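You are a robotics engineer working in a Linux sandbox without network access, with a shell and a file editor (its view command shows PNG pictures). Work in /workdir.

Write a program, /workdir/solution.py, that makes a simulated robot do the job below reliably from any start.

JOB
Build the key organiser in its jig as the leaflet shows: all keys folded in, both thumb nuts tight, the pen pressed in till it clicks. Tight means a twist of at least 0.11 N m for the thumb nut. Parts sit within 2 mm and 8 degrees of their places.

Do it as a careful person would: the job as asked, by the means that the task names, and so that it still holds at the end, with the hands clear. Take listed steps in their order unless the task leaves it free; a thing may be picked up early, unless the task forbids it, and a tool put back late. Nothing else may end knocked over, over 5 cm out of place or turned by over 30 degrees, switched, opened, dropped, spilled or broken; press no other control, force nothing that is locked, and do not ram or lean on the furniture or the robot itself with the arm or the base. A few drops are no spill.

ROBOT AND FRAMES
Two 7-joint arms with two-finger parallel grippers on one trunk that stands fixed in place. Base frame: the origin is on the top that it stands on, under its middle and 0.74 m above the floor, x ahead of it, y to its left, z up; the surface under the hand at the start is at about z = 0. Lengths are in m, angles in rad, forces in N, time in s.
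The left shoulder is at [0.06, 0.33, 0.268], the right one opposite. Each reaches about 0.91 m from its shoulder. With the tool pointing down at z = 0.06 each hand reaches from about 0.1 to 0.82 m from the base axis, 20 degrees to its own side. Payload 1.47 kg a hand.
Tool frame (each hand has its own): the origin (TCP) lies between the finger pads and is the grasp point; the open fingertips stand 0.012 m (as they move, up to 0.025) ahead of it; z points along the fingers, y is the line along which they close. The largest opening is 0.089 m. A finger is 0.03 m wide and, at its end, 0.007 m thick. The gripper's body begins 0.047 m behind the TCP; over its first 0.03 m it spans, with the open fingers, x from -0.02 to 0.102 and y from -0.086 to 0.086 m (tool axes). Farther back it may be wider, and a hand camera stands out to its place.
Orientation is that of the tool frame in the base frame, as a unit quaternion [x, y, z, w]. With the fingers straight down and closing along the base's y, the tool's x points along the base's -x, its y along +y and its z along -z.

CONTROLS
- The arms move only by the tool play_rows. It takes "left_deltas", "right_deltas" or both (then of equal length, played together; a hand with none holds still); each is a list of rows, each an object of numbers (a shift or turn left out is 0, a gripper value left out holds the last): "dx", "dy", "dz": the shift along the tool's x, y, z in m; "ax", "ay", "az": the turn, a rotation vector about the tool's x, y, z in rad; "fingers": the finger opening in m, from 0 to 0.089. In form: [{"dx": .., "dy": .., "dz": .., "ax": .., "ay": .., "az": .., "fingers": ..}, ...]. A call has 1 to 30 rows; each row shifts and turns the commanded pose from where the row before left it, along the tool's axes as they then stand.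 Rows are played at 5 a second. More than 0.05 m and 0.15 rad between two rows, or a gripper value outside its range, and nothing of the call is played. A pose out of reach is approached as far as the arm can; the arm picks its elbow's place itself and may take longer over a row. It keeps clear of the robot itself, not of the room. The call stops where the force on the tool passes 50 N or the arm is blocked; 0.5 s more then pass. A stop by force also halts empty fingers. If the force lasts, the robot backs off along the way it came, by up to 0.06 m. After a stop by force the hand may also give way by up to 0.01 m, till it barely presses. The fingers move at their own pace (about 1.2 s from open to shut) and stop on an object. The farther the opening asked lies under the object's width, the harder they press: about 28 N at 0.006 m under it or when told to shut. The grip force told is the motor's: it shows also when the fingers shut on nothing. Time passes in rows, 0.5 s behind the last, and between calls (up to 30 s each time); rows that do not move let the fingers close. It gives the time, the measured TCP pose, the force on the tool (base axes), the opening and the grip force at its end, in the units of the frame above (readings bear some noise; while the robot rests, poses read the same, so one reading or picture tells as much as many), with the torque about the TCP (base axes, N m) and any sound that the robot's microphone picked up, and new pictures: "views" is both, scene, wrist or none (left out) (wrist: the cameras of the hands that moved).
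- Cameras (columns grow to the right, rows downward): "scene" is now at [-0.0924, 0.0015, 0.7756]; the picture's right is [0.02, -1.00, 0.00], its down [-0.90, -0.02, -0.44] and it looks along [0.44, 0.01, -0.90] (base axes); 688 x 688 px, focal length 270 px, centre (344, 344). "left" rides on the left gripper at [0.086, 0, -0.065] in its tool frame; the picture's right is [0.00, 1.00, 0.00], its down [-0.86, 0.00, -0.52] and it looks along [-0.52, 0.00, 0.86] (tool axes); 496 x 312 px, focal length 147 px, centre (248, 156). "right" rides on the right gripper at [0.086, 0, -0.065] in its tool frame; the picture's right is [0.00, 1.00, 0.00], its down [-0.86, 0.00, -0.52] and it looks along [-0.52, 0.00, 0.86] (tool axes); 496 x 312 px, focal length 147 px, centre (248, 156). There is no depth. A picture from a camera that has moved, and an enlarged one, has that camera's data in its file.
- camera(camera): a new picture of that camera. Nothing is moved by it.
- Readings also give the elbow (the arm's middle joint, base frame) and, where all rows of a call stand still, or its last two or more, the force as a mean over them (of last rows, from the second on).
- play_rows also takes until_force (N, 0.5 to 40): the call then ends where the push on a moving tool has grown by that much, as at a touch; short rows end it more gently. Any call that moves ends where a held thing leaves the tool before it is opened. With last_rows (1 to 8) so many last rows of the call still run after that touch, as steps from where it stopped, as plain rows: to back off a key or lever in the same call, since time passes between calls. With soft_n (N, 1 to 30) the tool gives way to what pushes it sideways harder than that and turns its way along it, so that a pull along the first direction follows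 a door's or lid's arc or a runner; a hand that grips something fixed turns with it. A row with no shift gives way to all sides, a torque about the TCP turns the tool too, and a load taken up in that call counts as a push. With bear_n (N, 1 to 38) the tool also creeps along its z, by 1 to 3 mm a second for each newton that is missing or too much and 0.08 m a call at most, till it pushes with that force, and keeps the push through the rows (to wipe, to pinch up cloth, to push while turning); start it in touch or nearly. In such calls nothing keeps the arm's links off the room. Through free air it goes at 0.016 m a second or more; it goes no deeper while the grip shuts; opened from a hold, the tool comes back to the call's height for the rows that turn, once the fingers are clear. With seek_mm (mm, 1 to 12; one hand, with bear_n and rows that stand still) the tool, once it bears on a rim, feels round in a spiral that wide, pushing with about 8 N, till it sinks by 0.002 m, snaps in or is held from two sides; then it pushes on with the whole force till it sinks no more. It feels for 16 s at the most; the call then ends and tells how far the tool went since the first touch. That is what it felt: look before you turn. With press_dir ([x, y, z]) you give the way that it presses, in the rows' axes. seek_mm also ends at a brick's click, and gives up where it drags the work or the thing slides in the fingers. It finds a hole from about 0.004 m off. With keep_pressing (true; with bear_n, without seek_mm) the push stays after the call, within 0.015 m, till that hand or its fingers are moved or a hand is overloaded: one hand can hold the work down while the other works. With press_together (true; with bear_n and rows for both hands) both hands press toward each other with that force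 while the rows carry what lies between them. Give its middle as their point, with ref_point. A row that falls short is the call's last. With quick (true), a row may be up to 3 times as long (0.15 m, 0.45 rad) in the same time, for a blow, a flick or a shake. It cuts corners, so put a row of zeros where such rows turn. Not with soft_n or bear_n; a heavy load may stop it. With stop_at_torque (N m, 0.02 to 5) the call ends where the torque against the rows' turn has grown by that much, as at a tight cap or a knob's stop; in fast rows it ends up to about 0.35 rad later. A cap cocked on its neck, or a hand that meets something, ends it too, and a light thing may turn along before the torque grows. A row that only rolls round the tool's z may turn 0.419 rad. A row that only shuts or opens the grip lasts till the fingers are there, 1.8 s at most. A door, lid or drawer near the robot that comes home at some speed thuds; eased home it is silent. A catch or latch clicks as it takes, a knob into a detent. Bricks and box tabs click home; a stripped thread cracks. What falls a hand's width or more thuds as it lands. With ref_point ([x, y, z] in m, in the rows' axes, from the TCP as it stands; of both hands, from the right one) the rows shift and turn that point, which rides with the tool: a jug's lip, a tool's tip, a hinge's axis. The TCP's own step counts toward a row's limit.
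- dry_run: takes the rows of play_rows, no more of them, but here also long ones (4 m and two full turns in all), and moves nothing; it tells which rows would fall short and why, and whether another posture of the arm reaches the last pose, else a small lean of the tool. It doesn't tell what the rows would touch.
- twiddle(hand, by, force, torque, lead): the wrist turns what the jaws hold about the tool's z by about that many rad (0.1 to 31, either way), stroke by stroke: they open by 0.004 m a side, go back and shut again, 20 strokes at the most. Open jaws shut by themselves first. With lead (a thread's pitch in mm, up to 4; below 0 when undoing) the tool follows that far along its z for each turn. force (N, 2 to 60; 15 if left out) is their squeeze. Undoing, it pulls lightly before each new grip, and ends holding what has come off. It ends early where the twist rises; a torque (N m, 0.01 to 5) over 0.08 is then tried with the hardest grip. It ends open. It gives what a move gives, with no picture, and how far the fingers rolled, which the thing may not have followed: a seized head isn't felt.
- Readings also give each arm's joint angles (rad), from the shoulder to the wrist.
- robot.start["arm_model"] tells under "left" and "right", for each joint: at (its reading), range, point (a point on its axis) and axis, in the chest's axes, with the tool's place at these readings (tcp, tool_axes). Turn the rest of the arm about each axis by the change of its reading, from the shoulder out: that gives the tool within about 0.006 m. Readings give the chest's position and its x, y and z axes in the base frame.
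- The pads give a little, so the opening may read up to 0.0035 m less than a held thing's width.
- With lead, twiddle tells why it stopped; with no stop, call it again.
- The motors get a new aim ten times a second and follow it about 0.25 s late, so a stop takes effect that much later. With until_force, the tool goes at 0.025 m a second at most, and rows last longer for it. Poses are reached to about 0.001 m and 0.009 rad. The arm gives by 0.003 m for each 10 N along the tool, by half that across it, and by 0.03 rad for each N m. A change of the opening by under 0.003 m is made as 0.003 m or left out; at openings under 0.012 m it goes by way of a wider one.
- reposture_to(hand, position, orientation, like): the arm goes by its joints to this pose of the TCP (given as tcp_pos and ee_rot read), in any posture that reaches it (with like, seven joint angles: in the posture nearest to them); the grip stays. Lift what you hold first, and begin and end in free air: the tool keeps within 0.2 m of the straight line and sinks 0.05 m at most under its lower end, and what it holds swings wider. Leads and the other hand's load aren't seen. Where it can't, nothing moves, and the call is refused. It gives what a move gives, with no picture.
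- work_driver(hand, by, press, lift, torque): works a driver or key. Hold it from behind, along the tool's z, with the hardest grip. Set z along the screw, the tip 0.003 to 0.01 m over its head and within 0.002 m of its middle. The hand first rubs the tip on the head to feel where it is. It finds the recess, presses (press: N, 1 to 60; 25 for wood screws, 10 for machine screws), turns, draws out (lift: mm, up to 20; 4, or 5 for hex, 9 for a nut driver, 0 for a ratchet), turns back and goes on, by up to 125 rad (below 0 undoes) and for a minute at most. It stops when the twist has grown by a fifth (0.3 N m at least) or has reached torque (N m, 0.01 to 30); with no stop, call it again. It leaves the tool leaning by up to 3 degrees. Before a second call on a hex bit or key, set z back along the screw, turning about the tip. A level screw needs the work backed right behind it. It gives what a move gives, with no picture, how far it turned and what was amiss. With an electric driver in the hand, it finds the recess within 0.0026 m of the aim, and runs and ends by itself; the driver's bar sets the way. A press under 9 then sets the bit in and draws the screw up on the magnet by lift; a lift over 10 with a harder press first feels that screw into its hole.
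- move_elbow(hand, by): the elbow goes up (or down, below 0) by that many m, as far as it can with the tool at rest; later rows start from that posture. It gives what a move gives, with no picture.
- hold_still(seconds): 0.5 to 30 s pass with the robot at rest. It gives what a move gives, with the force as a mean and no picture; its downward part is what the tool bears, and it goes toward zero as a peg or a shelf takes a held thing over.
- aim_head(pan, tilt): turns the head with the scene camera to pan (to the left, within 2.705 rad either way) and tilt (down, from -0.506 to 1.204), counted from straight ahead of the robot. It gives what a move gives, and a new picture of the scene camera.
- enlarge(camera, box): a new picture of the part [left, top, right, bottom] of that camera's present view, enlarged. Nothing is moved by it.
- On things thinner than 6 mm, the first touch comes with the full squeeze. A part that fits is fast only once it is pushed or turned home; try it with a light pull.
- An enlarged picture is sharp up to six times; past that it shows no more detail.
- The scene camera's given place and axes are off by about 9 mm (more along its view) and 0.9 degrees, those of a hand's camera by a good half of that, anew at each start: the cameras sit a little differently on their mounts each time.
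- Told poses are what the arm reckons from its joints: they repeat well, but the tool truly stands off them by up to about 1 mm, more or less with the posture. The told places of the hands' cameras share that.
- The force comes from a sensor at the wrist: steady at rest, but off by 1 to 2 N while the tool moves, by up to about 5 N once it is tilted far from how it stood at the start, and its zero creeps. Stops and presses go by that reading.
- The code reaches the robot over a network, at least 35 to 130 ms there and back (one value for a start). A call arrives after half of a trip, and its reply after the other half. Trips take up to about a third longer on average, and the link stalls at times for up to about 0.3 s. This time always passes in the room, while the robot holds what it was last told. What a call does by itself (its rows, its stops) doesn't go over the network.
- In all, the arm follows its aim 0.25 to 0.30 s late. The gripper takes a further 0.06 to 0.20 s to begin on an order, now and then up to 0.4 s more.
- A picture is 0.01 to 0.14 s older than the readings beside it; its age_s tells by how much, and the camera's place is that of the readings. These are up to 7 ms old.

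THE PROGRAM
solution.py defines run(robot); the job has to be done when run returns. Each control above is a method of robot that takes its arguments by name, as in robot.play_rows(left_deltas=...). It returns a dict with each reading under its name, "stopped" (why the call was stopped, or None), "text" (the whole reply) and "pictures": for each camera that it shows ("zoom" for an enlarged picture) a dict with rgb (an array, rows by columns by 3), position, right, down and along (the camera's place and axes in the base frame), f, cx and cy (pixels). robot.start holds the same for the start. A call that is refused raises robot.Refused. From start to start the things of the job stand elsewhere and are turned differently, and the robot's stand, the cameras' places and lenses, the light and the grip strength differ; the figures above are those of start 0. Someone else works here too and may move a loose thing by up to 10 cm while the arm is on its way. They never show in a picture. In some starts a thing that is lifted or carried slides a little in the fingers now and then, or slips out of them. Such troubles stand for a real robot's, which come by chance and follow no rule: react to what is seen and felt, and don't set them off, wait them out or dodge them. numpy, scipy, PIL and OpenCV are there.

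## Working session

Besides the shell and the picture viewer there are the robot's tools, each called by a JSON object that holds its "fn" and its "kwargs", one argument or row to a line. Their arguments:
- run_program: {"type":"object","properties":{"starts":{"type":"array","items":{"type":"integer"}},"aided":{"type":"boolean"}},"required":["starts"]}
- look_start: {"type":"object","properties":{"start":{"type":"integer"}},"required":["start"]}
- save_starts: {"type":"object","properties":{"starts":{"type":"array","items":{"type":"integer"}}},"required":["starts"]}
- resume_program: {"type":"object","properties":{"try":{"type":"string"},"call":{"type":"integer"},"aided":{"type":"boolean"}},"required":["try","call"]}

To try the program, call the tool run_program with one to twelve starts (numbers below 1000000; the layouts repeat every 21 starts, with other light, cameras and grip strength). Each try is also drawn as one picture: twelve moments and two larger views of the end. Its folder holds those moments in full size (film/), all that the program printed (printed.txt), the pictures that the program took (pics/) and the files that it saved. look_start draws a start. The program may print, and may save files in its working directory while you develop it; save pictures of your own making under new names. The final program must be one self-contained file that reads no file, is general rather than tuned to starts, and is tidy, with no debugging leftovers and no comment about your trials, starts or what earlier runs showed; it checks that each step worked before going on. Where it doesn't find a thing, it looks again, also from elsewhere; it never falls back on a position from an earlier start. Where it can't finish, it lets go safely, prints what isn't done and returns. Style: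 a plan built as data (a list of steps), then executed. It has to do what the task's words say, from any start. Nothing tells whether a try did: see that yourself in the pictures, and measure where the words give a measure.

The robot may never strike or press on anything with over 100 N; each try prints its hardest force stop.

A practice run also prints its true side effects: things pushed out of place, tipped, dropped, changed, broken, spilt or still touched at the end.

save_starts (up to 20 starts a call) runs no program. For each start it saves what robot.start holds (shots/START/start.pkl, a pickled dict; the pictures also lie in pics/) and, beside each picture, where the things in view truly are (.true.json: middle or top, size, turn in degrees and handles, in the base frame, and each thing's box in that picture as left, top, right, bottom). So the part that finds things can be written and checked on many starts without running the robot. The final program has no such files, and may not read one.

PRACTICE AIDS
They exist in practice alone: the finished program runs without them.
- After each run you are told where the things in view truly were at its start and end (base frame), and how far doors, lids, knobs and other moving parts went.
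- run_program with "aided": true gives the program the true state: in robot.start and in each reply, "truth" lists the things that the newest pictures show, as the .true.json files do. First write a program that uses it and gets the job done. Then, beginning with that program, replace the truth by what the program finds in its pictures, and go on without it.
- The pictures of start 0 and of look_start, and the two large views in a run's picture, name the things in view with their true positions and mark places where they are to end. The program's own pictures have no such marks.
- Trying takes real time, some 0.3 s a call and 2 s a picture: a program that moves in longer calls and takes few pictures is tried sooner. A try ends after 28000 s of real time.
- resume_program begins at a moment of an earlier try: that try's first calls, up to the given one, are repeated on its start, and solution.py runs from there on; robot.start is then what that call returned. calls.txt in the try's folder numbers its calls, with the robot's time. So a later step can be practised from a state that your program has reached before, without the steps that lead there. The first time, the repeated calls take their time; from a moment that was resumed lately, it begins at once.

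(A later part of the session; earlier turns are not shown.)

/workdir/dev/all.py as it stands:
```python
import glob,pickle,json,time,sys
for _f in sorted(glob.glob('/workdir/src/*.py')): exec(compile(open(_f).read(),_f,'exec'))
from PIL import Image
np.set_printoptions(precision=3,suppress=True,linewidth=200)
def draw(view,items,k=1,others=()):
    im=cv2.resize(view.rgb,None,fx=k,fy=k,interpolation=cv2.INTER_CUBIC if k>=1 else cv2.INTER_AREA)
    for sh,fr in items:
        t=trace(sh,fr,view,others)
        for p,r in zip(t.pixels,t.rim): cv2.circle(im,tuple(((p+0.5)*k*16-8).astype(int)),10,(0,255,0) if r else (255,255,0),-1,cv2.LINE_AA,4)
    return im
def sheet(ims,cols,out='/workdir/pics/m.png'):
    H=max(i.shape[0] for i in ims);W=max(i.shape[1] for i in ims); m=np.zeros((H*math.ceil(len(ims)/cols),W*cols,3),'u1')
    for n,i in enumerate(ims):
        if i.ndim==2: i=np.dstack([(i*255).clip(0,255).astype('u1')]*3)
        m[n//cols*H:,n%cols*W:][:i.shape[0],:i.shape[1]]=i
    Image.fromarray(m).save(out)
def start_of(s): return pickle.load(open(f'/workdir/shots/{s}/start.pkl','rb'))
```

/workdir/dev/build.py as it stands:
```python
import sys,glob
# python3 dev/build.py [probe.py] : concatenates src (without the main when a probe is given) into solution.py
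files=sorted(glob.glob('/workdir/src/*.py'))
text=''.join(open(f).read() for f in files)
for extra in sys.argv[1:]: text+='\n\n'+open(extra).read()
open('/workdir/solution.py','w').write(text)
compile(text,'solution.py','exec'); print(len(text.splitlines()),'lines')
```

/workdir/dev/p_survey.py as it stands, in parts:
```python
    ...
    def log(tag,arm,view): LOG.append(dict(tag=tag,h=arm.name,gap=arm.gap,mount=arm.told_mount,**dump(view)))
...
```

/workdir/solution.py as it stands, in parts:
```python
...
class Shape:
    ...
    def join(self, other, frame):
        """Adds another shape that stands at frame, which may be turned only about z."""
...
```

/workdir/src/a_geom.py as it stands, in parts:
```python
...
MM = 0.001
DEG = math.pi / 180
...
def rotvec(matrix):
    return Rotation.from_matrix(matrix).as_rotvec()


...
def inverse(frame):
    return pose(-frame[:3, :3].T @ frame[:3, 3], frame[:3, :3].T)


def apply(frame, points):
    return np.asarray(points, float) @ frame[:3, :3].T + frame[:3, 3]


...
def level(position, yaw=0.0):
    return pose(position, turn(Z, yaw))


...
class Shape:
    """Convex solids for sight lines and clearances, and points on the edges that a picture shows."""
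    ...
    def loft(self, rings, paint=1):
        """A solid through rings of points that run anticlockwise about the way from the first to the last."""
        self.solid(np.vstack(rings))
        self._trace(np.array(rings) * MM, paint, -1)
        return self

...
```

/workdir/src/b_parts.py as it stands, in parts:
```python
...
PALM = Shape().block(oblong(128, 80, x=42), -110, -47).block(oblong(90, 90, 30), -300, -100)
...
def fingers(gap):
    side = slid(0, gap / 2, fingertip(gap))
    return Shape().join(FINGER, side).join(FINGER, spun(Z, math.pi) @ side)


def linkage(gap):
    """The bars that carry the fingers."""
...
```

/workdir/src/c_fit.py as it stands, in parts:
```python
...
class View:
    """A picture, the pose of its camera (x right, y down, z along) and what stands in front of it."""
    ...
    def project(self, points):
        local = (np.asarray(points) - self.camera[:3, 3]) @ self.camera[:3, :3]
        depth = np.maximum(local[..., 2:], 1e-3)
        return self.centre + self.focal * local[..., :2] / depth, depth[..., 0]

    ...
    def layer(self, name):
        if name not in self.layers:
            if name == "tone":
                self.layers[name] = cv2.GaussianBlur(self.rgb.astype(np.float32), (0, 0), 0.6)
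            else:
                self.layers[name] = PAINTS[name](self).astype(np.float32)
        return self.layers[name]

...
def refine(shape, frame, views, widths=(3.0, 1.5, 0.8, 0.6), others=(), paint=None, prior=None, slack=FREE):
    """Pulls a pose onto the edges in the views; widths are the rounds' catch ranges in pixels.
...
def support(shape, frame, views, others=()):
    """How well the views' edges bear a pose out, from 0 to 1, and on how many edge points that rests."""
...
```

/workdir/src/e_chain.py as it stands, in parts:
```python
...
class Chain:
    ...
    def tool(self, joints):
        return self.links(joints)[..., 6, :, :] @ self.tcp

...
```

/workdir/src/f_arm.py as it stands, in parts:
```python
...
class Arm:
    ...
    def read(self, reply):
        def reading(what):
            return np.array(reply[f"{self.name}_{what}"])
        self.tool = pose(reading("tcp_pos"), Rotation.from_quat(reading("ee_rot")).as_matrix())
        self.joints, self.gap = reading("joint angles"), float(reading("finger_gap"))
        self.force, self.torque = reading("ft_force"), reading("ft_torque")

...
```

{"fn": "run_program", "kwargs": {
  "starts": [0,17],
  "aided": true
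}}

```text
start 0: the program ran to its end; ended at 24 s after 34 calls; force stops 0; side effects: none; picture: runs/008_start0/film.png
truly, at the start (base frame, m): key jig middle [0.259, 0.101, 0.009], turned -45.0 degrees; post scale middle [0.359, 0.305, 0.03], turned -81.0 degrees; brass door key middle [0.28, 0.358, 0.017], turned -90.0 degrees; brass door key middle [0.235, 0.358, 0.017], turned -90.0 degrees; steel door key middle [0.28, -0.182, 0.017], turned -90.0 degrees; steel door key middle [0.235, -0.182, 0.017], turned -90.0 degrees; liner plate middle [0.33, 0.33, 0.017], turned -90.0 degrees; spacer ring middle [0.28, 0.282, 0.018], turned -90.0 degrees; spacer ring middle [0.235, 0.282, 0.018], turned -90.0 degrees; pen scale middle [0.38, -0.21, 0.02], turned -90.0 degrees; thumb nut middle [0.197, -0.19, 0.008], turned -164.0 degrees; thumb nut middle [0.199, -0.272, 0.01], turned 180.0 degrees; mini pen middle [0.33, -0.209, 0.015], turned -90.0 degrees; key organiser leaflet middle [0.535, 0.118, 0.133], turned -92.0 degrees; key organiser parts board middle [0.31, 0.33, 0.009], turned -90.0 degrees; key organiser parts board middle [0.31, -0.21, 0.008], turned -90.0 degrees
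truly, at the end (base frame, m): key jig middle [0.259, 0.101, 0.009], turned -45.0 degrees; post scale middle [0.359, 0.305, 0.03], turned -81.0 degrees; brass door key middle [0.28, 0.358, 0.017], turned -90.0 degrees; brass door key middle [0.235, 0.358, 0.017], turned -90.0 degrees; steel door key middle [0.28, -0.182, 0.017], turned -90.0 degrees; steel door key middle [0.235, -0.182, 0.017], turned -90.0 degrees; liner plate middle [0.33, 0.33, 0.017], turned -90.0 degrees; spacer ring middle [0.28, 0.282, 0.018], turned -90.0 degrees; spacer ring middle [0.235, 0.282, 0.018], turned -90.0 degrees; pen scale middle [0.38, -0.21, 0.02], turned -90.0 degrees; thumb nut middle [0.197, -0.19, 0.008], turned -164.0 degrees; thumb nut middle [0.199, -0.272, 0.01], turned 180.0 degrees; mini pen middle [0.33, -0.209, 0.015], turned -90.0 degrees; key organiser parts board middle [0.31, -0.21, 0.008], turned -90.0 degrees; key organiser leaflet middle [0.535, 0.118, 0.133], turned -92.0 degrees
left [ 0.45  -0.611  0.005  2.295  0.     1.457 -2.686] [-0.2   0.26 -0.2 ] 0.9531450271606445
right [ 4.500e-01 -6.070e-01  3.000e-03  2.292e+00  2.000e-03  1.459e+00
 -2.690e+00] [-0.1  -0.14 -0.1 ] 0.8936409950256348
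left 60 [ 0.054 -0.831 -0.016  2.69  -0.01   1.285 -2.042] [-0.3         0.06025404 -0.6       ]
left 180 [-3.000e-03 -7.640e-01  2.000e-03  2.656e+00  3.000e-03  1.251e+00
 -2.000e-03] [ 0.4 -0.2 -0.2]
right 330 [ 0.496 -0.716 -0.014  2.627 -0.009  1.23  -2.129] [-0.13974596  0.1        -0.1       ]
left 180 [ 1.105  0.443  0.021  1.431 -0.01   1.271  1.127] [ 0.6  1.3 -0.2]
(312, 496, 3) 229.5 244.9 165.4 1.56 times; it has an f, cx and cy of its own

start 17: the program ran to its end; ended at 35 s after 34 calls; force stops 0; side effects: none; picture: runs/008_start17/film.png
truly, at the start (base frame, m): key jig middle [0.386, -0.234, 0.009], turned 85.0 degrees; post scale middle [0.482, 0.129, 0.016], turned -80.0 degrees; brass door key middle [0.324, 0.098, 0.017], turned -97.0 degrees; brass door key middle [0.279, 0.103, 0.017], turned -97.0 degrees; steel door key middle [0.323, -0.454, 0.017], turned -92.0 degrees; steel door key middle [0.278, -0.453, 0.017], turned -92.0 degrees; liner plate middle [0.37, 0.064, 0.017], turned -97.0 degrees; spacer ring middle [0.315, 0.023, 0.018], turned -97.0 degrees; spacer ring middle [0.27, 0.028, 0.018], turned -97.0 degrees; pen scale middle [0.422, -0.485, 0.02], turned -92.0 degrees; thumb nut middle [0.296, -0.521, 0.014], turned 38.0 degrees; thumb nut middle [0.403, -0.393, 0.009], turned -134.0 degrees; mini pen middle [0.373, -0.482, 0.015], turned -92.0 degrees; key organiser leaflet middle [0.593, -0.174, 0.133], turned -90.0 degrees; key organiser parts board middle [0.351, 0.067, 0.009], turned -97.0 degrees; key organiser parts board middle [0.352, -0.483, 0.008], turned -92.0 degrees
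truly, at the end (base frame, m): key jig middle [0.386, -0.234, 0.009], turned 85.0 degrees; post scale middle [0.482, 0.129, 0.016], turned -80.0 degrees; brass door key middle [0.324, 0.098, 0.017], turned -97.0 degrees; brass door key middle [0.279, 0.103, 0.017], turned -97.0 degrees; steel door key middle [0.323, -0.454, 0.017], turned -92.0 degrees; steel door key middle [0.278, -0.453, 0.017], turned -92.0 degrees; liner plate middle [0.37, 0.064, 0.017], turned -97.0 degrees; spacer ring middle [0.315, 0.023, 0.018], turned -97.0 degrees; spacer ring middle [0.27, 0.028, 0.018], turned -97.0 degrees; pen scale middle [0.422, -0.485, 0.02], turned -92.0 degrees; thumb nut middle [0.296, -0.521, 0.014], turned 38.0 degrees; thumb nut middle [0.403, -0.393, 0.009], turned -134.0 degrees; mini pen middle [0.373, -0.482, 0.015], turned -92.0 degrees; key organiser parts board middle [0.352, -0.483, 0.008], turned -92.0 degrees; key organiser parts board middle [0.351, 0.067, 0.009], turned -97.0 degrees; key organiser leaflet middle [0.593, -0.174, 0.133], turned -90.0 degrees
right [ 4.590e-01 -6.110e-01 -3.000e-03  2.295e+00 -2.000e-03  1.456e+00
 -2.688e+00] [-0.1   0.14 -0.1 ] 3.4968438148498535
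left [ 4.520e-01 -6.090e-01  0.000e+00  2.293e+00  2.000e-03  1.459e+00
 -2.690e+00] [-0.2   0.64  0.  ] 1.3503432273864746
right 0 [ 0.848  0.051  0.106  1.962 -0.005  1.131 -2.185] [ 0.3 -1.1 -0.2]
right 240 [ 0.869  0.103  0.073  1.895 -0.005  1.145 -0.103] [-0.1        -0.56025404  0.3       ]
right 210 [-0.44  -0.464 -0.016  2.463 -0.005  1.145 -0.974] [ 0.23974596  0.3        -0.2       ]
right 90 [-5.080e-01 -4.680e-01 -2.000e-03  2.466e+00  2.000e-03  1.141e+00
  1.061e+00] [1.  0.4 0.1]
(312, 496, 3) 229.5 244.9 165.4 1.56 times; it has an f, cx and cy of its own
```

```bash
cd /workdir; export OMP_NUM_THREADS=1; cat > /tmp/a.py <<'E'
exec(open('/workdir/dev/all.py').read())
L=pickle.load(open('/workdir/runs/008_start17/log.pkl','rb'))['log']
print([(l['tag'],l['rgb'].shape,round(l['f'])) for l in L])
ims=[cv2.resize(l['rgb'],None,fx=.66,fy=.66,interpolation=cv2.INTER_AREA) for l in L if l['tag']=='over']
ims+=[cv2.resize(l['rgb'],None,fx=.66,fy=.66,interpolation=cv2.INTER_AREA) for l in L if l['tag']=='board'][1:3]
sheet(ims,2)
E
python3 /tmp/a.py
```

```text
[('over', (624, 992, 3), 294), ('open', (312, 496, 3), 294), ('shut', (312, 496, 3), 588), ('over', (624, 992, 3), 294), ('open', (312, 496, 3), 294), ('shut', (312, 496, 3), 588), ('board', (624, 496, 3), 392), ('board', (624, 496, 3), 392), ('board', (624, 496, 3), 392), ('board', (624, 496, 3), 392)]
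```

View /workdir/pics/m.png

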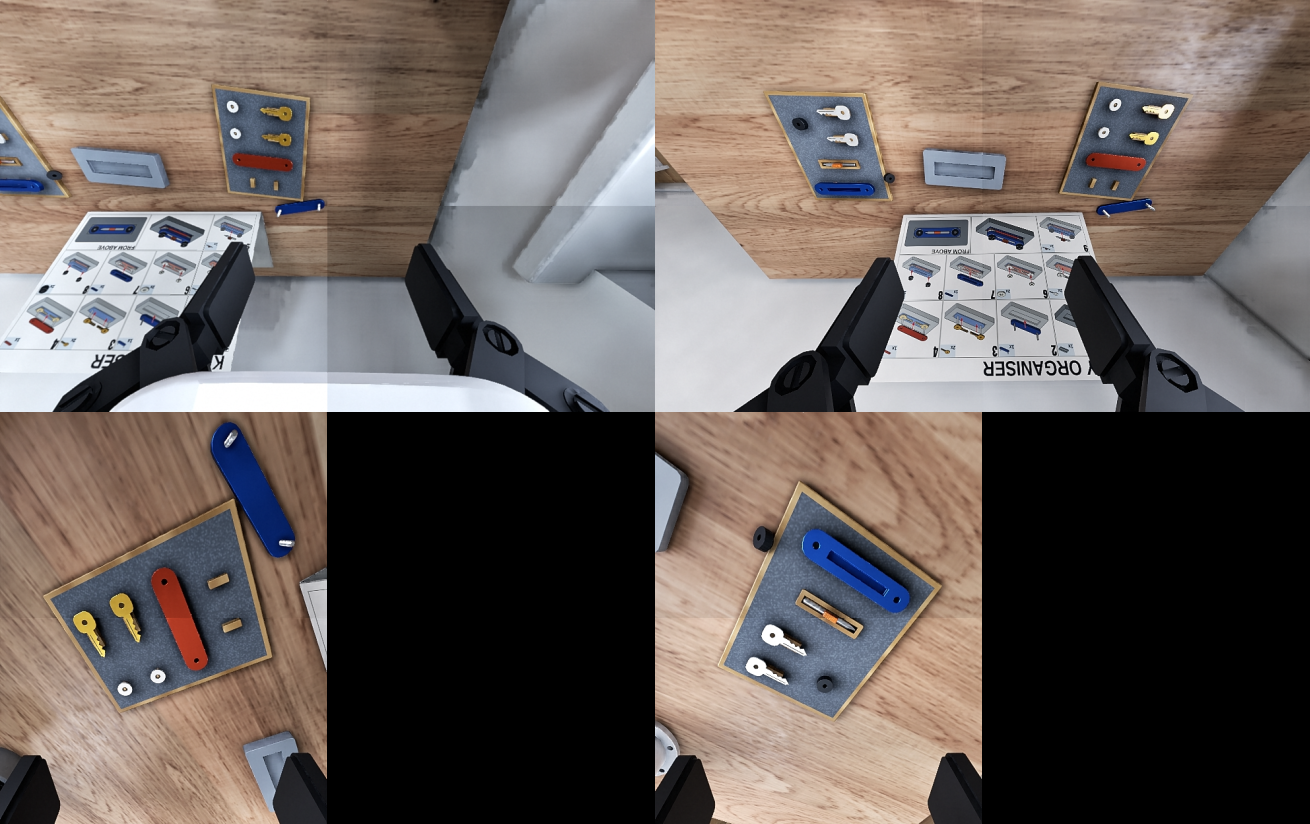

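```bash
cd /workdir; python3 - <<'E'
s=open('dev/p_survey.py').read()
import re
s='\n'.join(l for l in s.split('\n') if 'print(' not in l)
open('dev/p_survey.py','w').write(s)
E
python3 dev/build.py dev/p_survey.py
```

```text
838 lines
```

{"fn": "run_program", "kwargs": {
  "starts": [2,6,8,9,11,12,13,14,16,19],
  "aided": true
}}

```text
start 2: the program ran to its end; ended at 31 s after 33 calls; force stops 0; side effects: none; picture: runs/009_start2/film.png
truly, at the start (base frame, m): key jig middle [0.235, 0.142, 0.009], turned -55.0 degrees; post scale middle [0.257, 0.342, 0.028], turned 91.0 degrees; brass door key middle [0.267, 0.379, 0.014], turned -97.0 degrees; brass door key middle [0.233, 0.38, 0.017], turned -89.0 degrees; steel door key middle [0.282, -0.199, 0.017], turned -90.0 degrees; steel door key middle [0.237, -0.199, 0.017], turned -90.0 degrees; liner plate middle [0.328, 0.353, 0.017], turned -89.0 degrees; spacer ring middle [0.235, 0.304, 0.018], turned -89.0 degrees; pen scale middle [0.382, -0.226, 0.02], turned -90.0 degrees; thumb nut middle [0.198, -0.219, 0.008], turned 70.0 degrees; thumb nut middle [0.389, -0.133, 0.008], turned -100.0 degrees; mini pen middle [0.295, -0.277, 0.011], turned -111.0 degrees; key organiser leaflet middle [0.537, 0.062, 0.133], turned -89.0 degrees; key organiser parts board middle [0.309, 0.353, 0.009], turned -89.0 degrees; key organiser parts board middle [0.312, -0.226, 0.008], turned -90.0 degrees
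truly, at the end (base frame, m): key jig middle [0.235, 0.142, 0.009], turned -55.0 degrees; post scale middle [0.257, 0.342, 0.028], turned 91.0 degrees; brass door key middle [0.233, 0.38, 0.017], turned -89.0 degrees; steel door key middle [0.282, -0.199, 0.017], turned -90.0 degrees; steel door key middle [0.237, -0.199, 0.017], turned -90.0 degrees; liner plate middle [0.328, 0.353, 0.017], turned -89.0 degrees; spacer ring middle [0.235, 0.304, 0.018], turned -89.0 degrees; pen scale middle [0.382, -0.226, 0.02], turned -90.0 degrees; thumb nut middle [0.198, -0.219, 0.008], turned 70.0 degrees; thumb nut middle [0.389, -0.133, 0.008], turned -100.0 degrees; mini pen middle [0.295, -0.277, 0.011], turned -111.0 degrees; key organiser parts board middle [0.312, -0.226, 0.008], turned -90.0 degrees; key organiser leaflet middle [0.537, 0.062, 0.133], turned -89.0 degrees

start 6: the program ran to its end; ended at 33 s after 34 calls; force stops 0; side effects: none; picture: runs/009_start6/film.png
truly, at the start (base frame, m): key jig middle [0.171, -0.062, 0.009], turned -43.0 degrees; post scale middle [0.179, 0.271, 0.026], turned 58.0 degrees; brass door key middle [0.227, 0.207, 0.017], turned -91.0 degrees; brass door key middle [0.182, 0.207, 0.017], turned -91.0 degrees; steel door key middle [0.209, -0.298, 0.017], turned -99.0 degrees; steel door key middle [0.165, -0.292, 0.017], turned -99.0 degrees; liner plate middle [0.276, 0.178, 0.017], turned -91.0 degrees; spacer ring middle [0.226, 0.131, 0.018], turned -91.0 degrees; spacer ring middle [0.181, 0.131, 0.018], turned -91.0 degrees; pen scale middle [0.304, -0.341, 0.02], turned -99.0 degrees; thumb nut middle [0.367, -0.45, 0.006], turned -48.0 degrees; mini pen middle [0.229, -0.372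, 0.011], turned -98.0 degrees; key organiser leaflet middle [0.493, -0.11, 0.133], turned -88.0 degrees; key organiser parts board middle [0.256, 0.178, 0.009], turned -91.0 degrees; key organiser parts board middle [0.235, -0.33, 0.008], turned -99.0 degrees
truly, at the end (base frame, m): key jig middle [0.171, -0.062, 0.009], turned -43.0 degrees; post scale middle [0.179, 0.271, 0.026], turned 58.0 degrees; brass door key middle [0.227, 0.207, 0.017], turned -91.0 degrees; brass door key middle [0.182, 0.207, 0.017], turned -91.0 degrees; steel door key middle [0.209, -0.298, 0.017], turned -99.0 degrees; steel door key middle [0.165, -0.292, 0.017], turned -99.0 degrees; liner plate middle [0.276, 0.178, 0.017], turned -91.0 degrees; spacer ring middle [0.226, 0.131, 0.018], turned -91.0 degrees; spacer ring middle [0.181, 0.131, 0.018], turned -91.0 degrees; pen scale middle [0.304, -0.341, 0.02], turned -99.0 degrees; thumb nut middle [0.367, -0.45, 0.006], turned -48.0 degrees; thumb nut middle [0.157, -0.423, 0.01], turned -3.0 degrees; mini pen middle [0.229, -0.372, 0.011], turned -98.0 degrees; key organiser parts board middle [0.256, 0.178, 0.009], turned -91.0 degrees; key organiser parts board middle [0.235, -0.33, 0.008], turned -99.0 degrees; key organiser leaflet middle [0.493, -0.11, 0.133], turned -88.0 degrees

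start 8: the program ran to its end; ended at 25 s after 33 calls; force stops 0; side effects: none; picture: runs/009_start8/film.png
truly, at the start (base frame, m): key jig middle [0.28, 0.082, 0.009], turned 172.0 degrees; post scale middle [0.268, 0.346, 0.028], turned 10.0 degrees; brass door key middle [0.33, 0.308, 0.017], turned -90.0 degrees; brass door key middle [0.286, 0.306, 0.017], turned -90.0 degrees; steel door key middle [0.313, -0.209, 0.017], turned -121.0 degrees; steel door key middle [0.274, -0.186, 0.017], turned -121.0 degrees; liner plate middle [0.38, 0.28, 0.017], turned -90.0 degrees; spacer ring middle [0.33, 0.232, 0.018], turned -90.0 degrees; spacer ring middle [0.285, 0.232, 0.018], turned -90.0 degrees; pen scale middle [0.384, -0.285, 0.02], turned -121.0 degrees; thumb nut middle [0.299, -0.313, 0.014], turned 55.0 degrees; thumb nut middle [0.388, -0.167, 0.01], turned 145.0 degrees; mini pen middle [0.342, -0.258, 0.015], turned -121.0 degrees; key organiser parts board middle [0.36, 0.28, 0.009], turned -90.0 degrees; key organiser leaflet middle [0.577, -0.04, 0.133], turned -91.0 degrees; key organiser parts board middle [0.324, -0.249, 0.008], turned -121.0 degrees
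truly, at the end (base frame, m): key jig middle [0.28, 0.082, 0.009], turned 172.0 degrees; post scale middle [0.268, 0.346, 0.028], turned 10.0 degrees; brass door key middle [0.33, 0.308, 0.017], turned -90.0 degrees; brass door key middle [0.286, 0.306, 0.017], turned -90.0 degrees; steel door key middle [0.313, -0.209, 0.017], turned -121.0 degrees; steel door key middle [0.274, -0.186, 0.017], turned -121.0 degrees; liner plate middle [0.38, 0.28, 0.017], turned -90.0 degrees; spacer ring middle [0.33, 0.232, 0.018], turned -90.0 degrees; spacer ring middle [0.285, 0.232, 0.018], turned -90.0 degrees; pen scale middle [0.384, -0.285, 0.02], turned -121.0 degrees; thumb nut middle [0.299, -0.313, 0.014], turned 55.0 degrees; thumb nut middle [0.388, -0.167, 0.01], turned 145.0 degrees; mini pen middle [0.342, -0.258, 0.015], turned -121.0 degrees; key organiser parts board middle [0.324, -0.249, 0.008], turned -121.0 degrees; key organiser leaflet middle [0.577, -0.04, 0.133], turned -91.0 degrees

start 9: the program ran to its end; ended at 22 s after 33 calls; force stops 0; side effects: none; picture: runs/009_start9/film.png
truly, at the start (base frame, m): key jig middle [0.222, 0.005, 0.009], turned 61.0 degrees; post scale middle [0.291, 0.412, 0.029], turned -89.0 degrees; brass door key middle [0.276, 0.364, 0.018], turned -89.0 degrees; brass door key middle [0.231, 0.364, 0.017], turned -89.0 degrees; steel door key middle [0.264, -0.19, 0.017], turned -84.0 degrees; steel door key middle [0.219, -0.195, 0.017], turned -84.0 degrees; liner plate middle [0.326, 0.337, 0.017], turned -89.0 degrees; spacer ring middle [0.277, 0.288, 0.018], turned -89.0 degrees; spacer ring middle [0.232, 0.288, 0.018], turned -89.0 degrees; pen scale middle [0.367,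 -0.208, 0.02], turned -84.0 degrees; thumb nut middle [0.421, -0.217, 0.006], turned 83.0 degrees; thumb nut middle [0.303, -0.283, 0.014], turned 49.0 degrees; mini pen middle [0.394, -0.299, 0.006], turned 179.0 degrees; key organiser leaflet middle [0.539, 0.058, 0.133], turned -87.0 degrees; key organiser parts board middle [0.297, -0.215, 0.008], turned -84.0 degrees; key organiser parts board middle [0.306, 0.337, 0.009], turned -89.0 degrees
truly, at the end (base frame, m): key jig middle [0.222, 0.005, 0.009], turned 61.0 degrees; post scale middle [0.291, 0.412, 0.029], turned -89.0 degrees; brass door key middle [0.276, 0.364, 0.018], turned -89.0 degrees; brass door key middle [0.231, 0.364, 0.017], turned -89.0 degrees; steel door key middle [0.264, -0.19, 0.017], turned -84.0 degrees; steel door key middle [0.219, -0.195, 0.017], turned -84.0 degrees; liner plate middle [0.326, 0.337, 0.017], turned -89.0 degrees; spacer ring middle [0.277, 0.288, 0.018], turned -89.0 degrees; spacer ring middle [0.232, 0.288, 0.018], turned -89.0 degrees; pen scale middle [0.367, -0.208, 0.02], turned -84.0 degrees; thumb nut middle [0.421, -0.217, 0.006], turned 83.0 degrees; thumb nut middle [0.303, -0.283, 0.014], turned 49.0 degrees; mini pen middle [0.394, -0.299, 0.006], turned 179.0 degrees; key organiser parts board middle [0.306, 0.337, 0.009], turned -89.0 degrees; key organiser parts board middle [0.297, -0.215, 0.008], turned -84.0 degrees; key organiser leaflet middle [0.539, 0.058, 0.133], turned -87.0 degrees

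start 11: the program ran to its end; ended at 25 s after 33 calls; force stops 0; side effects: none; picture: runs/009_start11/film.png
truly, at the start (base frame, m): key jig middle [0.289, 0.09, 0.009], turned 57.0 degrees; post scale middle [0.193, 0.282, 0.032], turned -128.0 degrees; brass door key middle [0.23, 0.308, 0.017], turned -91.0 degrees; brass door key middle [0.185, 0.307, 0.021], turned -90.0 degrees; steel door key middle [0.222, -0.23, 0.017], turned -94.0 degrees; steel door key middle [0.177, -0.227, 0.017], turned -94.0 degrees; liner plate middle [0.28, 0.28, 0.017], turned -90.0 degrees; spacer ring middle [0.23, 0.232, 0.018], turned -90.0 degrees; spacer ring middle [0.185, 0.232, 0.018], turned -90.0 degrees; pen scale middle [0.32, -0.265, 0.02], turned -94.0 degrees; thumb nut middle [0.197, -0.174, 0.014], turned 48.0 degrees; thumb nut middle [0.256, -0.354, 0.008], turned 102.0 degrees; mini pen middle [0.281, -0.168, 0.008], turned 90.0 degrees; key organiser leaflet middle [0.495, 0.079, 0.133], turned -86.0 degrees; key organiser parts board middle [0.26, 0.28, 0.009], turned -90.0 degrees; key organiser parts board middle [0.25, -0.26, 0.008], turned -94.0 degrees
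truly, at the end (base frame, m): key jig middle [0.289, 0.09, 0.009], turned 57.0 degrees; post scale middle [0.193, 0.282, 0.032], turned -128.0 degrees; brass door key middle [0.23, 0.308, 0.017], turned -91.0 degrees; brass door key middle [0.185, 0.307, 0.021], turned -90.0 degrees; steel door key middle [0.222, -0.23, 0.017], turned -94.0 degrees; steel door key middle [0.177, -0.227, 0.017], turned -94.0 degrees; liner plate middle [0.28, 0.28, 0.017], turned -90.0 degrees; spacer ring middle [0.23, 0.232, 0.018], turned -90.0 degrees; spacer ring middle [0.185, 0.232, 0.018], turned -90.0 degrees; pen scale middle [0.32, -0.265, 0.02], turned -94.0 degrees; thumb nut middle [0.197, -0.174, 0.014], turned 48.0 degrees; thumb nut middle [0.256, -0.354, 0.008], turned 102.0 degrees; mini pen middle [0.281, -0.168, 0.008], turned 90.0 degrees; key organiser parts board middle [0.25, -0.26, 0.008], turned -94.0 degrees; key organiser leaflet middle [0.495, 0.079, 0.133], turned -86.0 degrees

start 12: the program ran to its end; ended at 27 s after 33 calls; force stops 0; side effects: none; picture: runs/009_start12/film.png
truly, at the start (base frame, m): key jig middle [0.24, 0.117, 0.009], turned 81.0 degrees; post scale middle [0.247, 0.322, 0.035], turned -37.0 degrees; brass door key middle [0.28, 0.358, 0.017], turned -90.0 degrees; brass door key middle [0.235, 0.358, 0.017], turned -90.0 degrees; steel door key middle [0.272, -0.18, 0.017], turned -92.0 degrees; steel door key middle [0.227, -0.178, 0.017], turned -92.0 degrees; liner plate middle [0.33, 0.33, 0.017], turned -90.0 degrees; spacer ring middle [0.28, 0.281, 0.018], turned -93.0 degrees; spacer ring middle [0.235, 0.282, 0.018], turned -90.0 degrees; pen scale middle [0.371, -0.211, 0.02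], turned -92.0 degrees; thumb nut middle [0.276, -0.285, 0.014], turned 27.0 degrees; thumb nut middle [0.359, -0.304, 0.008], turned 108.0 degrees; mini pen middle [0.323, -0.126, 0.011], turned -59.0 degrees; key organiser leaflet middle [0.559, 0.029, 0.133], turned -90.0 degrees; key organiser parts board middle [0.31, 0.33, 0.009], turned -90.0 degrees; key organiser parts board middle [0.301, -0.209, 0.008], turned -92.0 degrees
truly, at the end (base frame, m): key jig middle [0.24, 0.117, 0.009], turned 81.0 degrees; post scale middle [0.247, 0.322, 0.035], turned -37.0 degrees; brass door key middle [0.28, 0.358, 0.017], turned -90.0 degrees; brass door key middle [0.235, 0.358, 0.017], turned -90.0 degrees; steel door key middle [0.272, -0.18, 0.017], turned -92.0 degrees; steel door key middle [0.227, -0.178, 0.017], turned -92.0 degrees; liner plate middle [0.33, 0.33, 0.017], turned -90.0 degrees; spacer ring middle [0.28, 0.281, 0.018], turned -93.0 degrees; spacer ring middle [0.235, 0.282, 0.018], turned -90.0 degrees; pen scale middle [0.371, -0.211, 0.02], turned -92.0 degrees; thumb nut middle [0.276, -0.285, 0.014], turned 27.0 degrees; thumb nut middle [0.359, -0.304, 0.008], turned 108.0 degrees; mini pen middle [0.323, -0.126, 0.011], turned -59.0 degrees; key organiser parts board middle [0.301, -0.209, 0.008], turned -92.0 degrees; key organiser leaflet middle [0.559, 0.029, 0.133], turned -90.0 degrees

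start 13: the program ran to its end; ended at 27 s after 33 calls; force stops 0; side effects: none; picture: runs/009_start13/film.png
truly, at the start (base frame, m): key jig middle [0.292, 0.113, 0.009], turned 7.0 degrees; post scale middle [0.2, 0.261, 0.024], turned -1.0 degrees; brass door key middle [0.28, 0.358, 0.017], turned -90.0 degrees; brass door key middle [0.235, 0.358, 0.017], turned -90.0 degrees; steel door key middle [0.271, -0.195, 0.017], turned -93.0 degrees; steel door key middle [0.226, -0.193, 0.017], turned -93.0 degrees; liner plate middle [0.33, 0.33, 0.017], turned -90.0 degrees; spacer ring middle [0.28, 0.282, 0.018], turned -90.0 degrees; spacer ring middle [0.235, 0.283, 0.018], turned -90.0 degrees; pen scale middle [0.369, -0.227, 0.02], turned -93.0 degrees; thumb nut middle [0.244, -0.129, 0.01], turned 158.0 degrees; thumb nut middle [0.222, -0.269, 0.014], turned -93.0 degrees; mini pen middle [0.276, -0.283, 0.011], turned 46.0 degrees; key organiser parts board middle [0.31, 0.33, 0.009], turned -90.0 degrees; key organiser leaflet middle [0.545, 0.079, 0.133], turned -89.0 degrees; key organiser parts board middle [0.3, -0.224, 0.008], turned -93.0 degrees
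truly, at the end (base frame, m): key jig middle [0.292, 0.113, 0.009], turned 7.0 degrees; post scale middle [0.2, 0.261, 0.024], turned -1.0 degrees; brass door key middle [0.28, 0.358, 0.017], turned -90.0 degrees; brass door key middle [0.235, 0.358, 0.017], turned -90.0 degrees; steel door key middle [0.271, -0.195, 0.017], turned -93.0 degrees; steel door key middle [0.226, -0.193, 0.017], turned -93.0 degrees; liner plate middle [0.33, 0.33, 0.017], turned -90.0 degrees; spacer ring middle [0.28, 0.282, 0.018], turned -90.0 degrees; spacer ring middle [0.235, 0.283, 0.018], turned -90.0 degrees; pen scale middle [0.369, -0.227, 0.02], turned -93.0 degrees; thumb nut middle [0.244, -0.129, 0.01], turned 158.0 degrees; thumb nut middle [0.222, -0.269, 0.014], turned -93.0 degrees; mini pen middle [0.276, -0.283, 0.011], turned 46.0 degrees; key organiser parts board middle [0.3, -0.224, 0.008], turned -93.0 degrees; key organiser leaflet middle [0.545, 0.079, 0.133], turned -89.0 degrees

start 14: the program ran to its end; ended at 24 s after 33 calls; force stops 0; side effects: none; picture: runs/009_start14/film.png
truly, at the start (base frame, m): key jig middle [0.279, 0.13, 0.009], turned 25.0 degrees; post scale middle [0.277, 0.331, 0.035], turned 134.0 degrees; brass door key middle [0.28, 0.358, 0.017], turned -90.0 degrees; brass door key middle [0.235, 0.358, 0.017], turned -90.0 degrees; steel door key middle [0.282, -0.233, 0.017], turned -89.0 degrees; steel door key middle [0.237, -0.233, 0.017], turned -89.0 degrees; liner plate middle [0.33, 0.33, 0.017], turned -90.0 degrees; spacer ring middle [0.28, 0.282, 0.018], turned -90.0 degrees; spacer ring middle [0.235, 0.282, 0.018], turned -90.0 degrees; pen scale middle [0.382, -0.259, 0.02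], turned -89.0 degrees; thumb nut middle [0.224, -0.285, 0.014], turned 179.0 degrees; thumb nut middle [0.25, -0.125, 0.006], turned -178.0 degrees; mini pen middle [0.418, -0.359, 0.007], turned -37.0 degrees; key organiser leaflet middle [0.546, 0.0, 0.133], turned -89.0 degrees; key organiser parts board middle [0.31, 0.33, 0.009], turned -90.0 degrees; key organiser parts board middle [0.312, -0.26, 0.008], turned -89.0 degrees
truly, at the end (base frame, m): key jig middle [0.279, 0.13, 0.009], turned 25.0 degrees; post scale middle [0.277, 0.331, 0.035], turned 134.0 degrees; brass door key middle [0.28, 0.358, 0.017], turned -90.0 degrees; brass door key middle [0.235, 0.358, 0.017], turned -90.0 degrees; steel door key middle [0.282, -0.233, 0.017], turned -89.0 degrees; steel door key middle [0.237, -0.233, 0.017], turned -89.0 degrees; liner plate middle [0.33, 0.33, 0.017], turned -90.0 degrees; spacer ring middle [0.28, 0.282, 0.018], turned -90.0 degrees; spacer ring middle [0.235, 0.282, 0.018], turned -90.0 degrees; pen scale middle [0.382, -0.259, 0.02], turned -89.0 degrees; thumb nut middle [0.224, -0.285, 0.014], turned 179.0 degrees; thumb nut middle [0.25, -0.125, 0.006], turned -178.0 degrees; mini pen middle [0.418, -0.359, 0.007], turned -37.0 degrees; key organiser parts board middle [0.312, -0.26, 0.008], turned -89.0 degrees; key organiser leaflet middle [0.546, 0.0, 0.133], turned -89.0 degrees

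start 16: the program ran to its end; ended at 23 s after 33 calls; force stops 0; side effects: none; picture: runs/009_start16/film.png
truly, at the start (base frame, m): key jig middle [0.386, 0.1, 0.009], turned 104.0 degrees; post scale middle [0.336, 0.473, 0.025], turned -61.0 degrees; brass door key middle [0.327, 0.413, 0.017], turned -92.0 degrees; brass door key middle [0.282, 0.414, 0.017], turned -92.0 degrees; steel door key middle [0.327, -0.119, 0.017], turned -94.0 degrees; steel door key middle [0.282, -0.116, 0.017], turned -94.0 degrees; liner plate middle [0.376, 0.384, 0.021], turned -92.0 degrees; spacer ring middle [0.324, 0.337, 0.018], turned -92.0 degrees; spacer ring middle [0.279, 0.338, 0.018], turned -92.0 degrees; pen scale middle [0.425, -0.154, 0.02], turned -94.0 degrees; thumb nut middle [0.455, -0.254, 0.006], turned 63.0 degrees; thumb nut middle [0.439, -0.063, 0.01], turned -26.0 degrees; mini pen middle [0.307, -0.224, 0.011], turned 100.0 degrees; key organiser leaflet middle [0.612, 0.047, 0.133], turned -90.0 degrees; key organiser parts board middle [0.356, 0.384, 0.009], turned -92.0 degrees; key organiser parts board middle [0.355, -0.149, 0.008], turned -94.0 degrees
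truly, at the end (base frame, m): key jig middle [0.386, 0.1, 0.009], turned 104.0 degrees; post scale middle [0.336, 0.473, 0.025], turned -61.0 degrees; brass door key middle [0.327, 0.413, 0.017], turned -92.0 degrees; brass door key middle [0.282, 0.414, 0.017], turned -92.0 degrees; steel door key middle [0.327, -0.119, 0.017], turned -94.0 degrees; steel door key middle [0.282, -0.116, 0.017], turned -94.0 degrees; liner plate middle [0.376, 0.384, 0.021], turned -92.0 degrees; spacer ring middle [0.324, 0.337, 0.018], turned -92.0 degrees; spacer ring middle [0.279, 0.338, 0.018], turned -92.0 degrees; pen scale middle [0.425, -0.154, 0.02], turned -94.0 degrees; thumb nut middle [0.455, -0.254, 0.006], turned 63.0 degrees; thumb nut middle [0.439, -0.063, 0.01], turned -26.0 degrees; mini pen middle [0.307, -0.224, 0.011], turned 100.0 degrees; key organiser parts board middle [0.355, -0.149, 0.008], turned -94.0 degrees; key organiser leaflet middle [0.612, 0.047, 0.133], turned -90.0 degrees

start 19: the program ran to its end; ended at 27 s after 34 calls; force stops 0; side effects: none; picture: runs/009_start19/film.png
truly, at the start (base frame, m): key jig middle [0.382, 0.079, 0.009], turned -175.0 degrees; post scale middle [0.289, 0.367, 0.028], turned 69.0 degrees; brass door key middle [0.325, 0.306, 0.017], turned -94.0 degrees; brass door key middle [0.279, 0.306, 0.017], turned -95.0 degrees; steel door key middle [0.33, -0.232, 0.017], turned -90.0 degrees; steel door key middle [0.285, -0.232, 0.017], turned -90.0 degrees; liner plate middle [0.373, 0.275, 0.017], turned -94.0 degrees; spacer ring middle [0.32, 0.23, 0.018], turned -94.0 degrees; spacer ring middle [0.275, 0.233, 0.018], turned -94.0 degrees; pen scale middle [0.43, -0.26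, 0.02], turned -90.0 degrees; thumb nut middle [0.47, -0.352, 0.008], turned 0.0 degrees; thumb nut middle [0.263, -0.299, 0.014], turned 69.0 degrees; mini pen middle [0.42, -0.17, 0.009], turned 12.0 degrees; key organiser parts board middle [0.353, 0.276, 0.009], turned -94.0 degrees; key organiser leaflet middle [0.607, -0.044, 0.133], turned -89.0 degrees; key organiser parts board middle [0.36, -0.26, 0.008], turned -90.0 degrees
truly, at the end (base frame, m): key jig middle [0.382, 0.079, 0.009], turned -175.0 degrees; post scale middle [0.289, 0.367, 0.028], turned 69.0 degrees; brass door key middle [0.325, 0.306, 0.017], turned -94.0 degrees; brass door key middle [0.279, 0.306, 0.017], turned -95.0 degrees; steel door key middle [0.33, -0.232, 0.017], turned -90.0 degrees; steel door key middle [0.285, -0.232, 0.017], turned -90.0 degrees; liner plate middle [0.373, 0.275, 0.017], turned -94.0 degrees; spacer ring middle [0.32, 0.23, 0.018], turned -94.0 degrees; spacer ring middle [0.275, 0.233, 0.018], turned -94.0 degrees; pen scale middle [0.43, -0.26, 0.02], turned -90.0 degrees; thumb nut middle [0.47, -0.352, 0.008], turned 0.0 degrees; thumb nut middle [0.263, -0.299, 0.014], turned 69.0 degrees; mini pen middle [0.42, -0.17, 0.009], turned 12.0 degrees; key organiser parts board middle [0.36, -0.26, 0.008], turned -90.0 degrees; key organiser leaflet middle [0.607, -0.044, 0.133], turned -89.0 degrees
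```

```bash
cd /workdir; export OMP_NUM_THREADS=1; cat > dev/data.py <<'E'
exec(open('/workdir/dev/all.py').read())
if 'PAINTS' not in globals(): PAINTS={'dark':lambda v:1/(1+(v.layer('tone').max(2)/55)**4)}
DIRS={int(d.split('start')[1]):d for d in sorted(glob.glob('/workdir/runs/00[89]_start*'))}
def load(s,verbose=False):
    d=pickle.load(open(DIRS[s]+'/log.pkl','rb')); L=d['log']; mounts={}
    for h in ('left','right'):
        F=[l for l in L if l['h']==h and l['tag'] in('open','shut')]
        v=[View(l['rgb'],l['mount'],l['f'],l['c']) for l in F]; sh=[fingers(l['gap']) for l in F]; sl=np.array([6*MM]*3+[1*DEG]*3)
        D=refine(sh,np.eye(4),v,(12,8,5,3),paint='dark',slack=sl)
        D=refine(sh,D,v,(2,1.2,0.8,0.6,0.6),prior=np.eye(4),slack=sl)
        mounts[h]=inverse(D)@F[0]['mount']
        if verbose: print(s,h,(mounts[h][:3,3]-F[0]['mount'][:3,3])*1000,rotvec(D[:3,:3])/DEG,np.round(support(sh,D,v),2))
    def view(l):
        v=View(l['rgb'],l['tool']@mounts[l['h']],l['f'],l['c'],[(x,l['tool']) for x in(fingers(l['gap']),linkage(l['gap']),PALM)]); v.tool=l['tool']; return v
    truth=list({(t['name'],tuple(t['centre'])):t for t in d['truth']}.values())
    return [view(l) for l in L if l['tag']=='over'],[view(l) for l in L if l['tag']=='board'],truth
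E
cat > /tmp/a.py <<'E'
exec(open('/workdir/dev/data.py').read())
ims=[]
for s in DIRS:
    O,B,T=load(s,True)
    for b in [t for t in T if 'board' in t['name']]:
        c=np.array(b['centre']); v=min(B,key=lambda v:np.linalg.norm(v.tool[:2,3]-c[:2]))
        g=np.linspace(0.15,-0.15,216); Yg,Xg=np.meshgrid(g+c[1],g+c[0])
        ims.append(cv2.remap(cv2.GaussianBlur(v.rgb,(0,0),0.5),v.project(np.dstack([Xg,Yg,0*Xg+0.016]))[0].astype('f4'),None,cv2.INTER_LINEAR))
sheet(ims,6)
E
python3 /tmp/a.py
```

```text
0 left [-3.942  0.981 -1.322] [ 0.225 -1.107 -0.018] [  0.76 342.  ]
0 right [ 4.097  0.34  -4.053] [-0.302  0.985  0.284] [  0.68 344.  ]
17 left [-3.168 -0.762 -1.055] [-0.484  0.202  0.091] [  0.73 343.  ]
17 right [-1.844 -0.124  8.201] [ 0.06   0.14  -0.698] [  0.83 341.  ]
11 left [-2.698  3.506  1.826] [0.208 0.817 0.633] [  0.66 342.  ]
11 right [-5.587  2.841  9.343] [-0.191 -0.453 -0.222] [  0.67 333.  ]
12 left [ 2.817 -4.347  4.63 ] [ 0.039  0.13  -0.528] [  0.75 344.  ]
12 right [-2.008  2.115 12.135] [-0.442 -0.249  0.06 ] [  0.71 328.  ]
13 left [ 5.02  -0.185  1.479] [-0.019  0.406 -0.289] [  0.84 349.  ]
13 right [-2.922 -3.217 -0.431] [-0.311  0.247  0.766] [  0.77 342.  ]
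14 left [-2.516 -0.375  3.852] [ 0.17   0.062 -0.517] [  0.76 347.  ]
14 right [ 4.092 -5.703 -0.42 ] [-0.465  0.569 -0.321] [  0.84 349.  ]
16 left [-1.653 -2.704 -9.309] [-0.117 -0.511  0.551] [  0.85 325.  ]
16 right [-6.228  3.588  5.372] [-0.167  0.463 -0.339] [  0.84 338.  ]
19 left [0.457 5.357 4.44 ] [ 0.493 -0.252 -0.003] [  0.68 343.  ]
19 right [ 4.294  1.119 -5.581] [-0.081  0.927 -0.297] [  0.63 344.  ]
2 left [-6.246  2.779 12.87 ] [-0.222  0.14  -0.707] [  0.75 321.  ]
2 right [ 9.378  6.246 -4.483] [-0.079  0.743 -0.646] [  0.7 350. ]
6 left [-8.598  0.889  9.225] [-0.163 -0.308  0.42 ] [  0.78 331.  ]
6 right [ 4.148  1.583 -6.808] [-0.6   0.24  0.5 ] [  0.76 344.  ]
8 left [-1.364  0.67  -5.533] [ 0.082  0.374 -0.308] [  0.76 334.  ]
8 right [-1.482  2.693  1.101] [-0.583 -0.219  0.081] [  0.83 343.  ]
9 left [2.79  0.524 1.455] [ 0.355  0.311 -0.02 ] [  0.75 349.  ]
9 right [-3.983 -1.905  0.897] [-0.758  0.232 -0.011] [  0.75 342.  ]
```

View /workdir/pics/m.png

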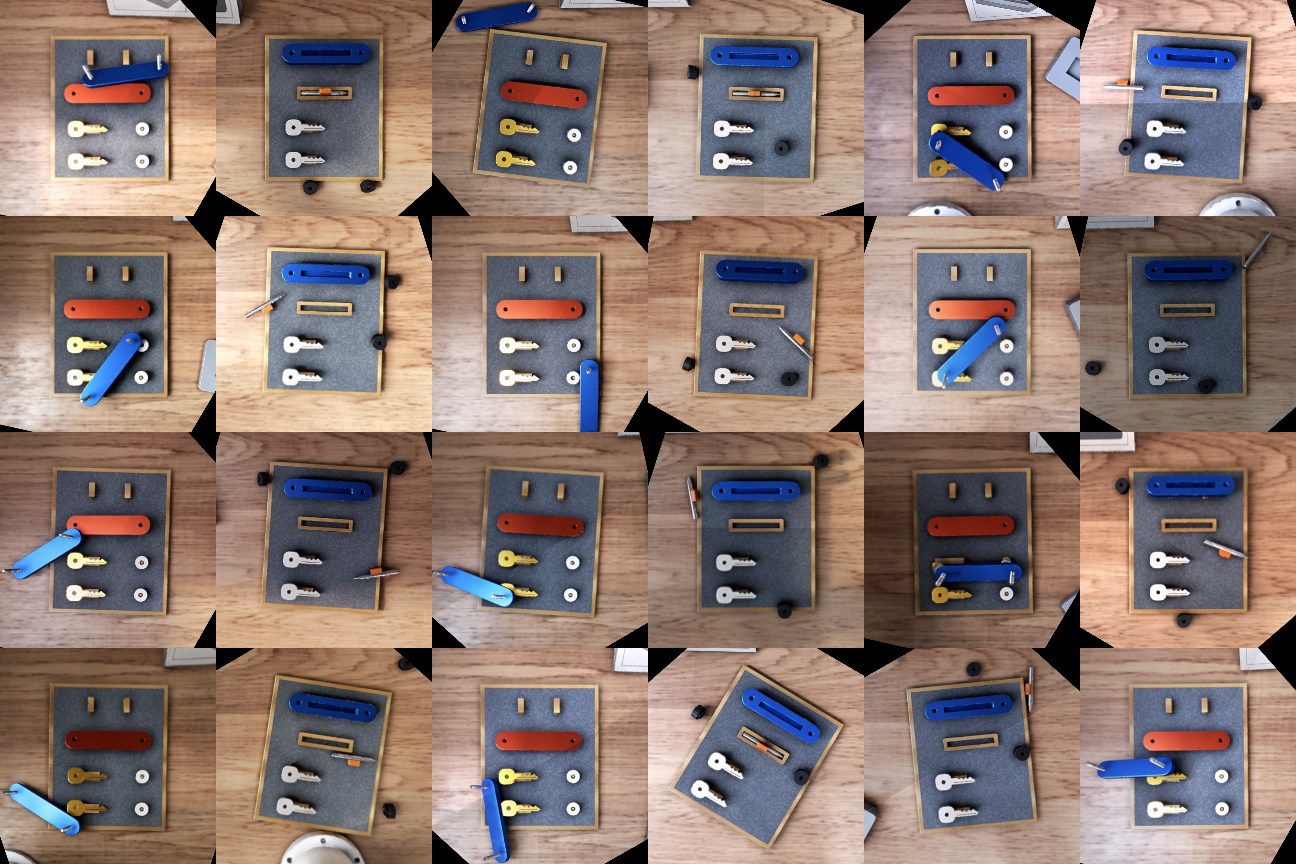

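```bash
cd /workdir; export OMP_NUM_THREADS=1; cat > /tmp/a.py <<'E'
exec(open('/workdir/dev/data.py').read())
O,B,T=load(17)
def orth(v,c,r,z,n):
    g=np.linspace(r,-r,n); Yg,Xg=np.meshgrid(g+c[1],g+c[0])
    return cv2.remap(v.rgb,v.project(np.dstack([Xg,Yg,0*Xg+z]))[0].astype('f4'),None,cv2.INTER_CUBIC)
def tent(d,top): 
    sec=[(0,-d/2),(0,d/2),(265,top+1),(265,top-1)]
    return Shape(8).loft([[(x,y,z) for z,y in sec[::-1]] for x in(-210,210)])
ims=[]
for v in O: ims.append(draw(v,[(tent(193,0),level((0.593,-0.174,0),-90*DEG))],0.6))
O,B,T=load(19)
for v,c in ((B[0],None),(B[2],None)):
    b=min([t for t in T if 'board' in t['name']],key=lambda t:np.linalg.norm(np.array(t['centre'][:2])-v.tool[:2,3])); F=level(b['centre'][:2]+[0],b['yaw']*DEG)
    g=np.arange(-110,110,0.5)+0.25; Xg,Yg=np.meshgrid(np.arange(-100,100,0.5)+0.25,-g)
    im=cv2.remap(v.rgb,v.project(apply(F,np.dstack([Xg,Yg,0*Xg+15])*MM))[0].astype('f4'),None,cv2.INTER_CUBIC)
    im[20::40,::4]=(0,255,0); im[::4,::40]=(0,255,0); ims.append(im); print(b)
sheet(ims,2)
E
python3 /tmp/a.py
```

```text
{'name': 'key organiser parts board', 'centre': [0.353, 0.276, 0.009], 'size': [0.17, 0.21, 0.019], 'yaw': -94.0, 'tilt': 0, 'foot_top_z': [0.0, 0.019]}
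{'name': 'key organiser parts board', 'centre': [0.36, -0.26, 0.008], 'size': [0.17, 0.21, 0.016], 'yaw': -90.0, 'tilt': 0, 'foot_top_z': [0.0, 0.016]}
```

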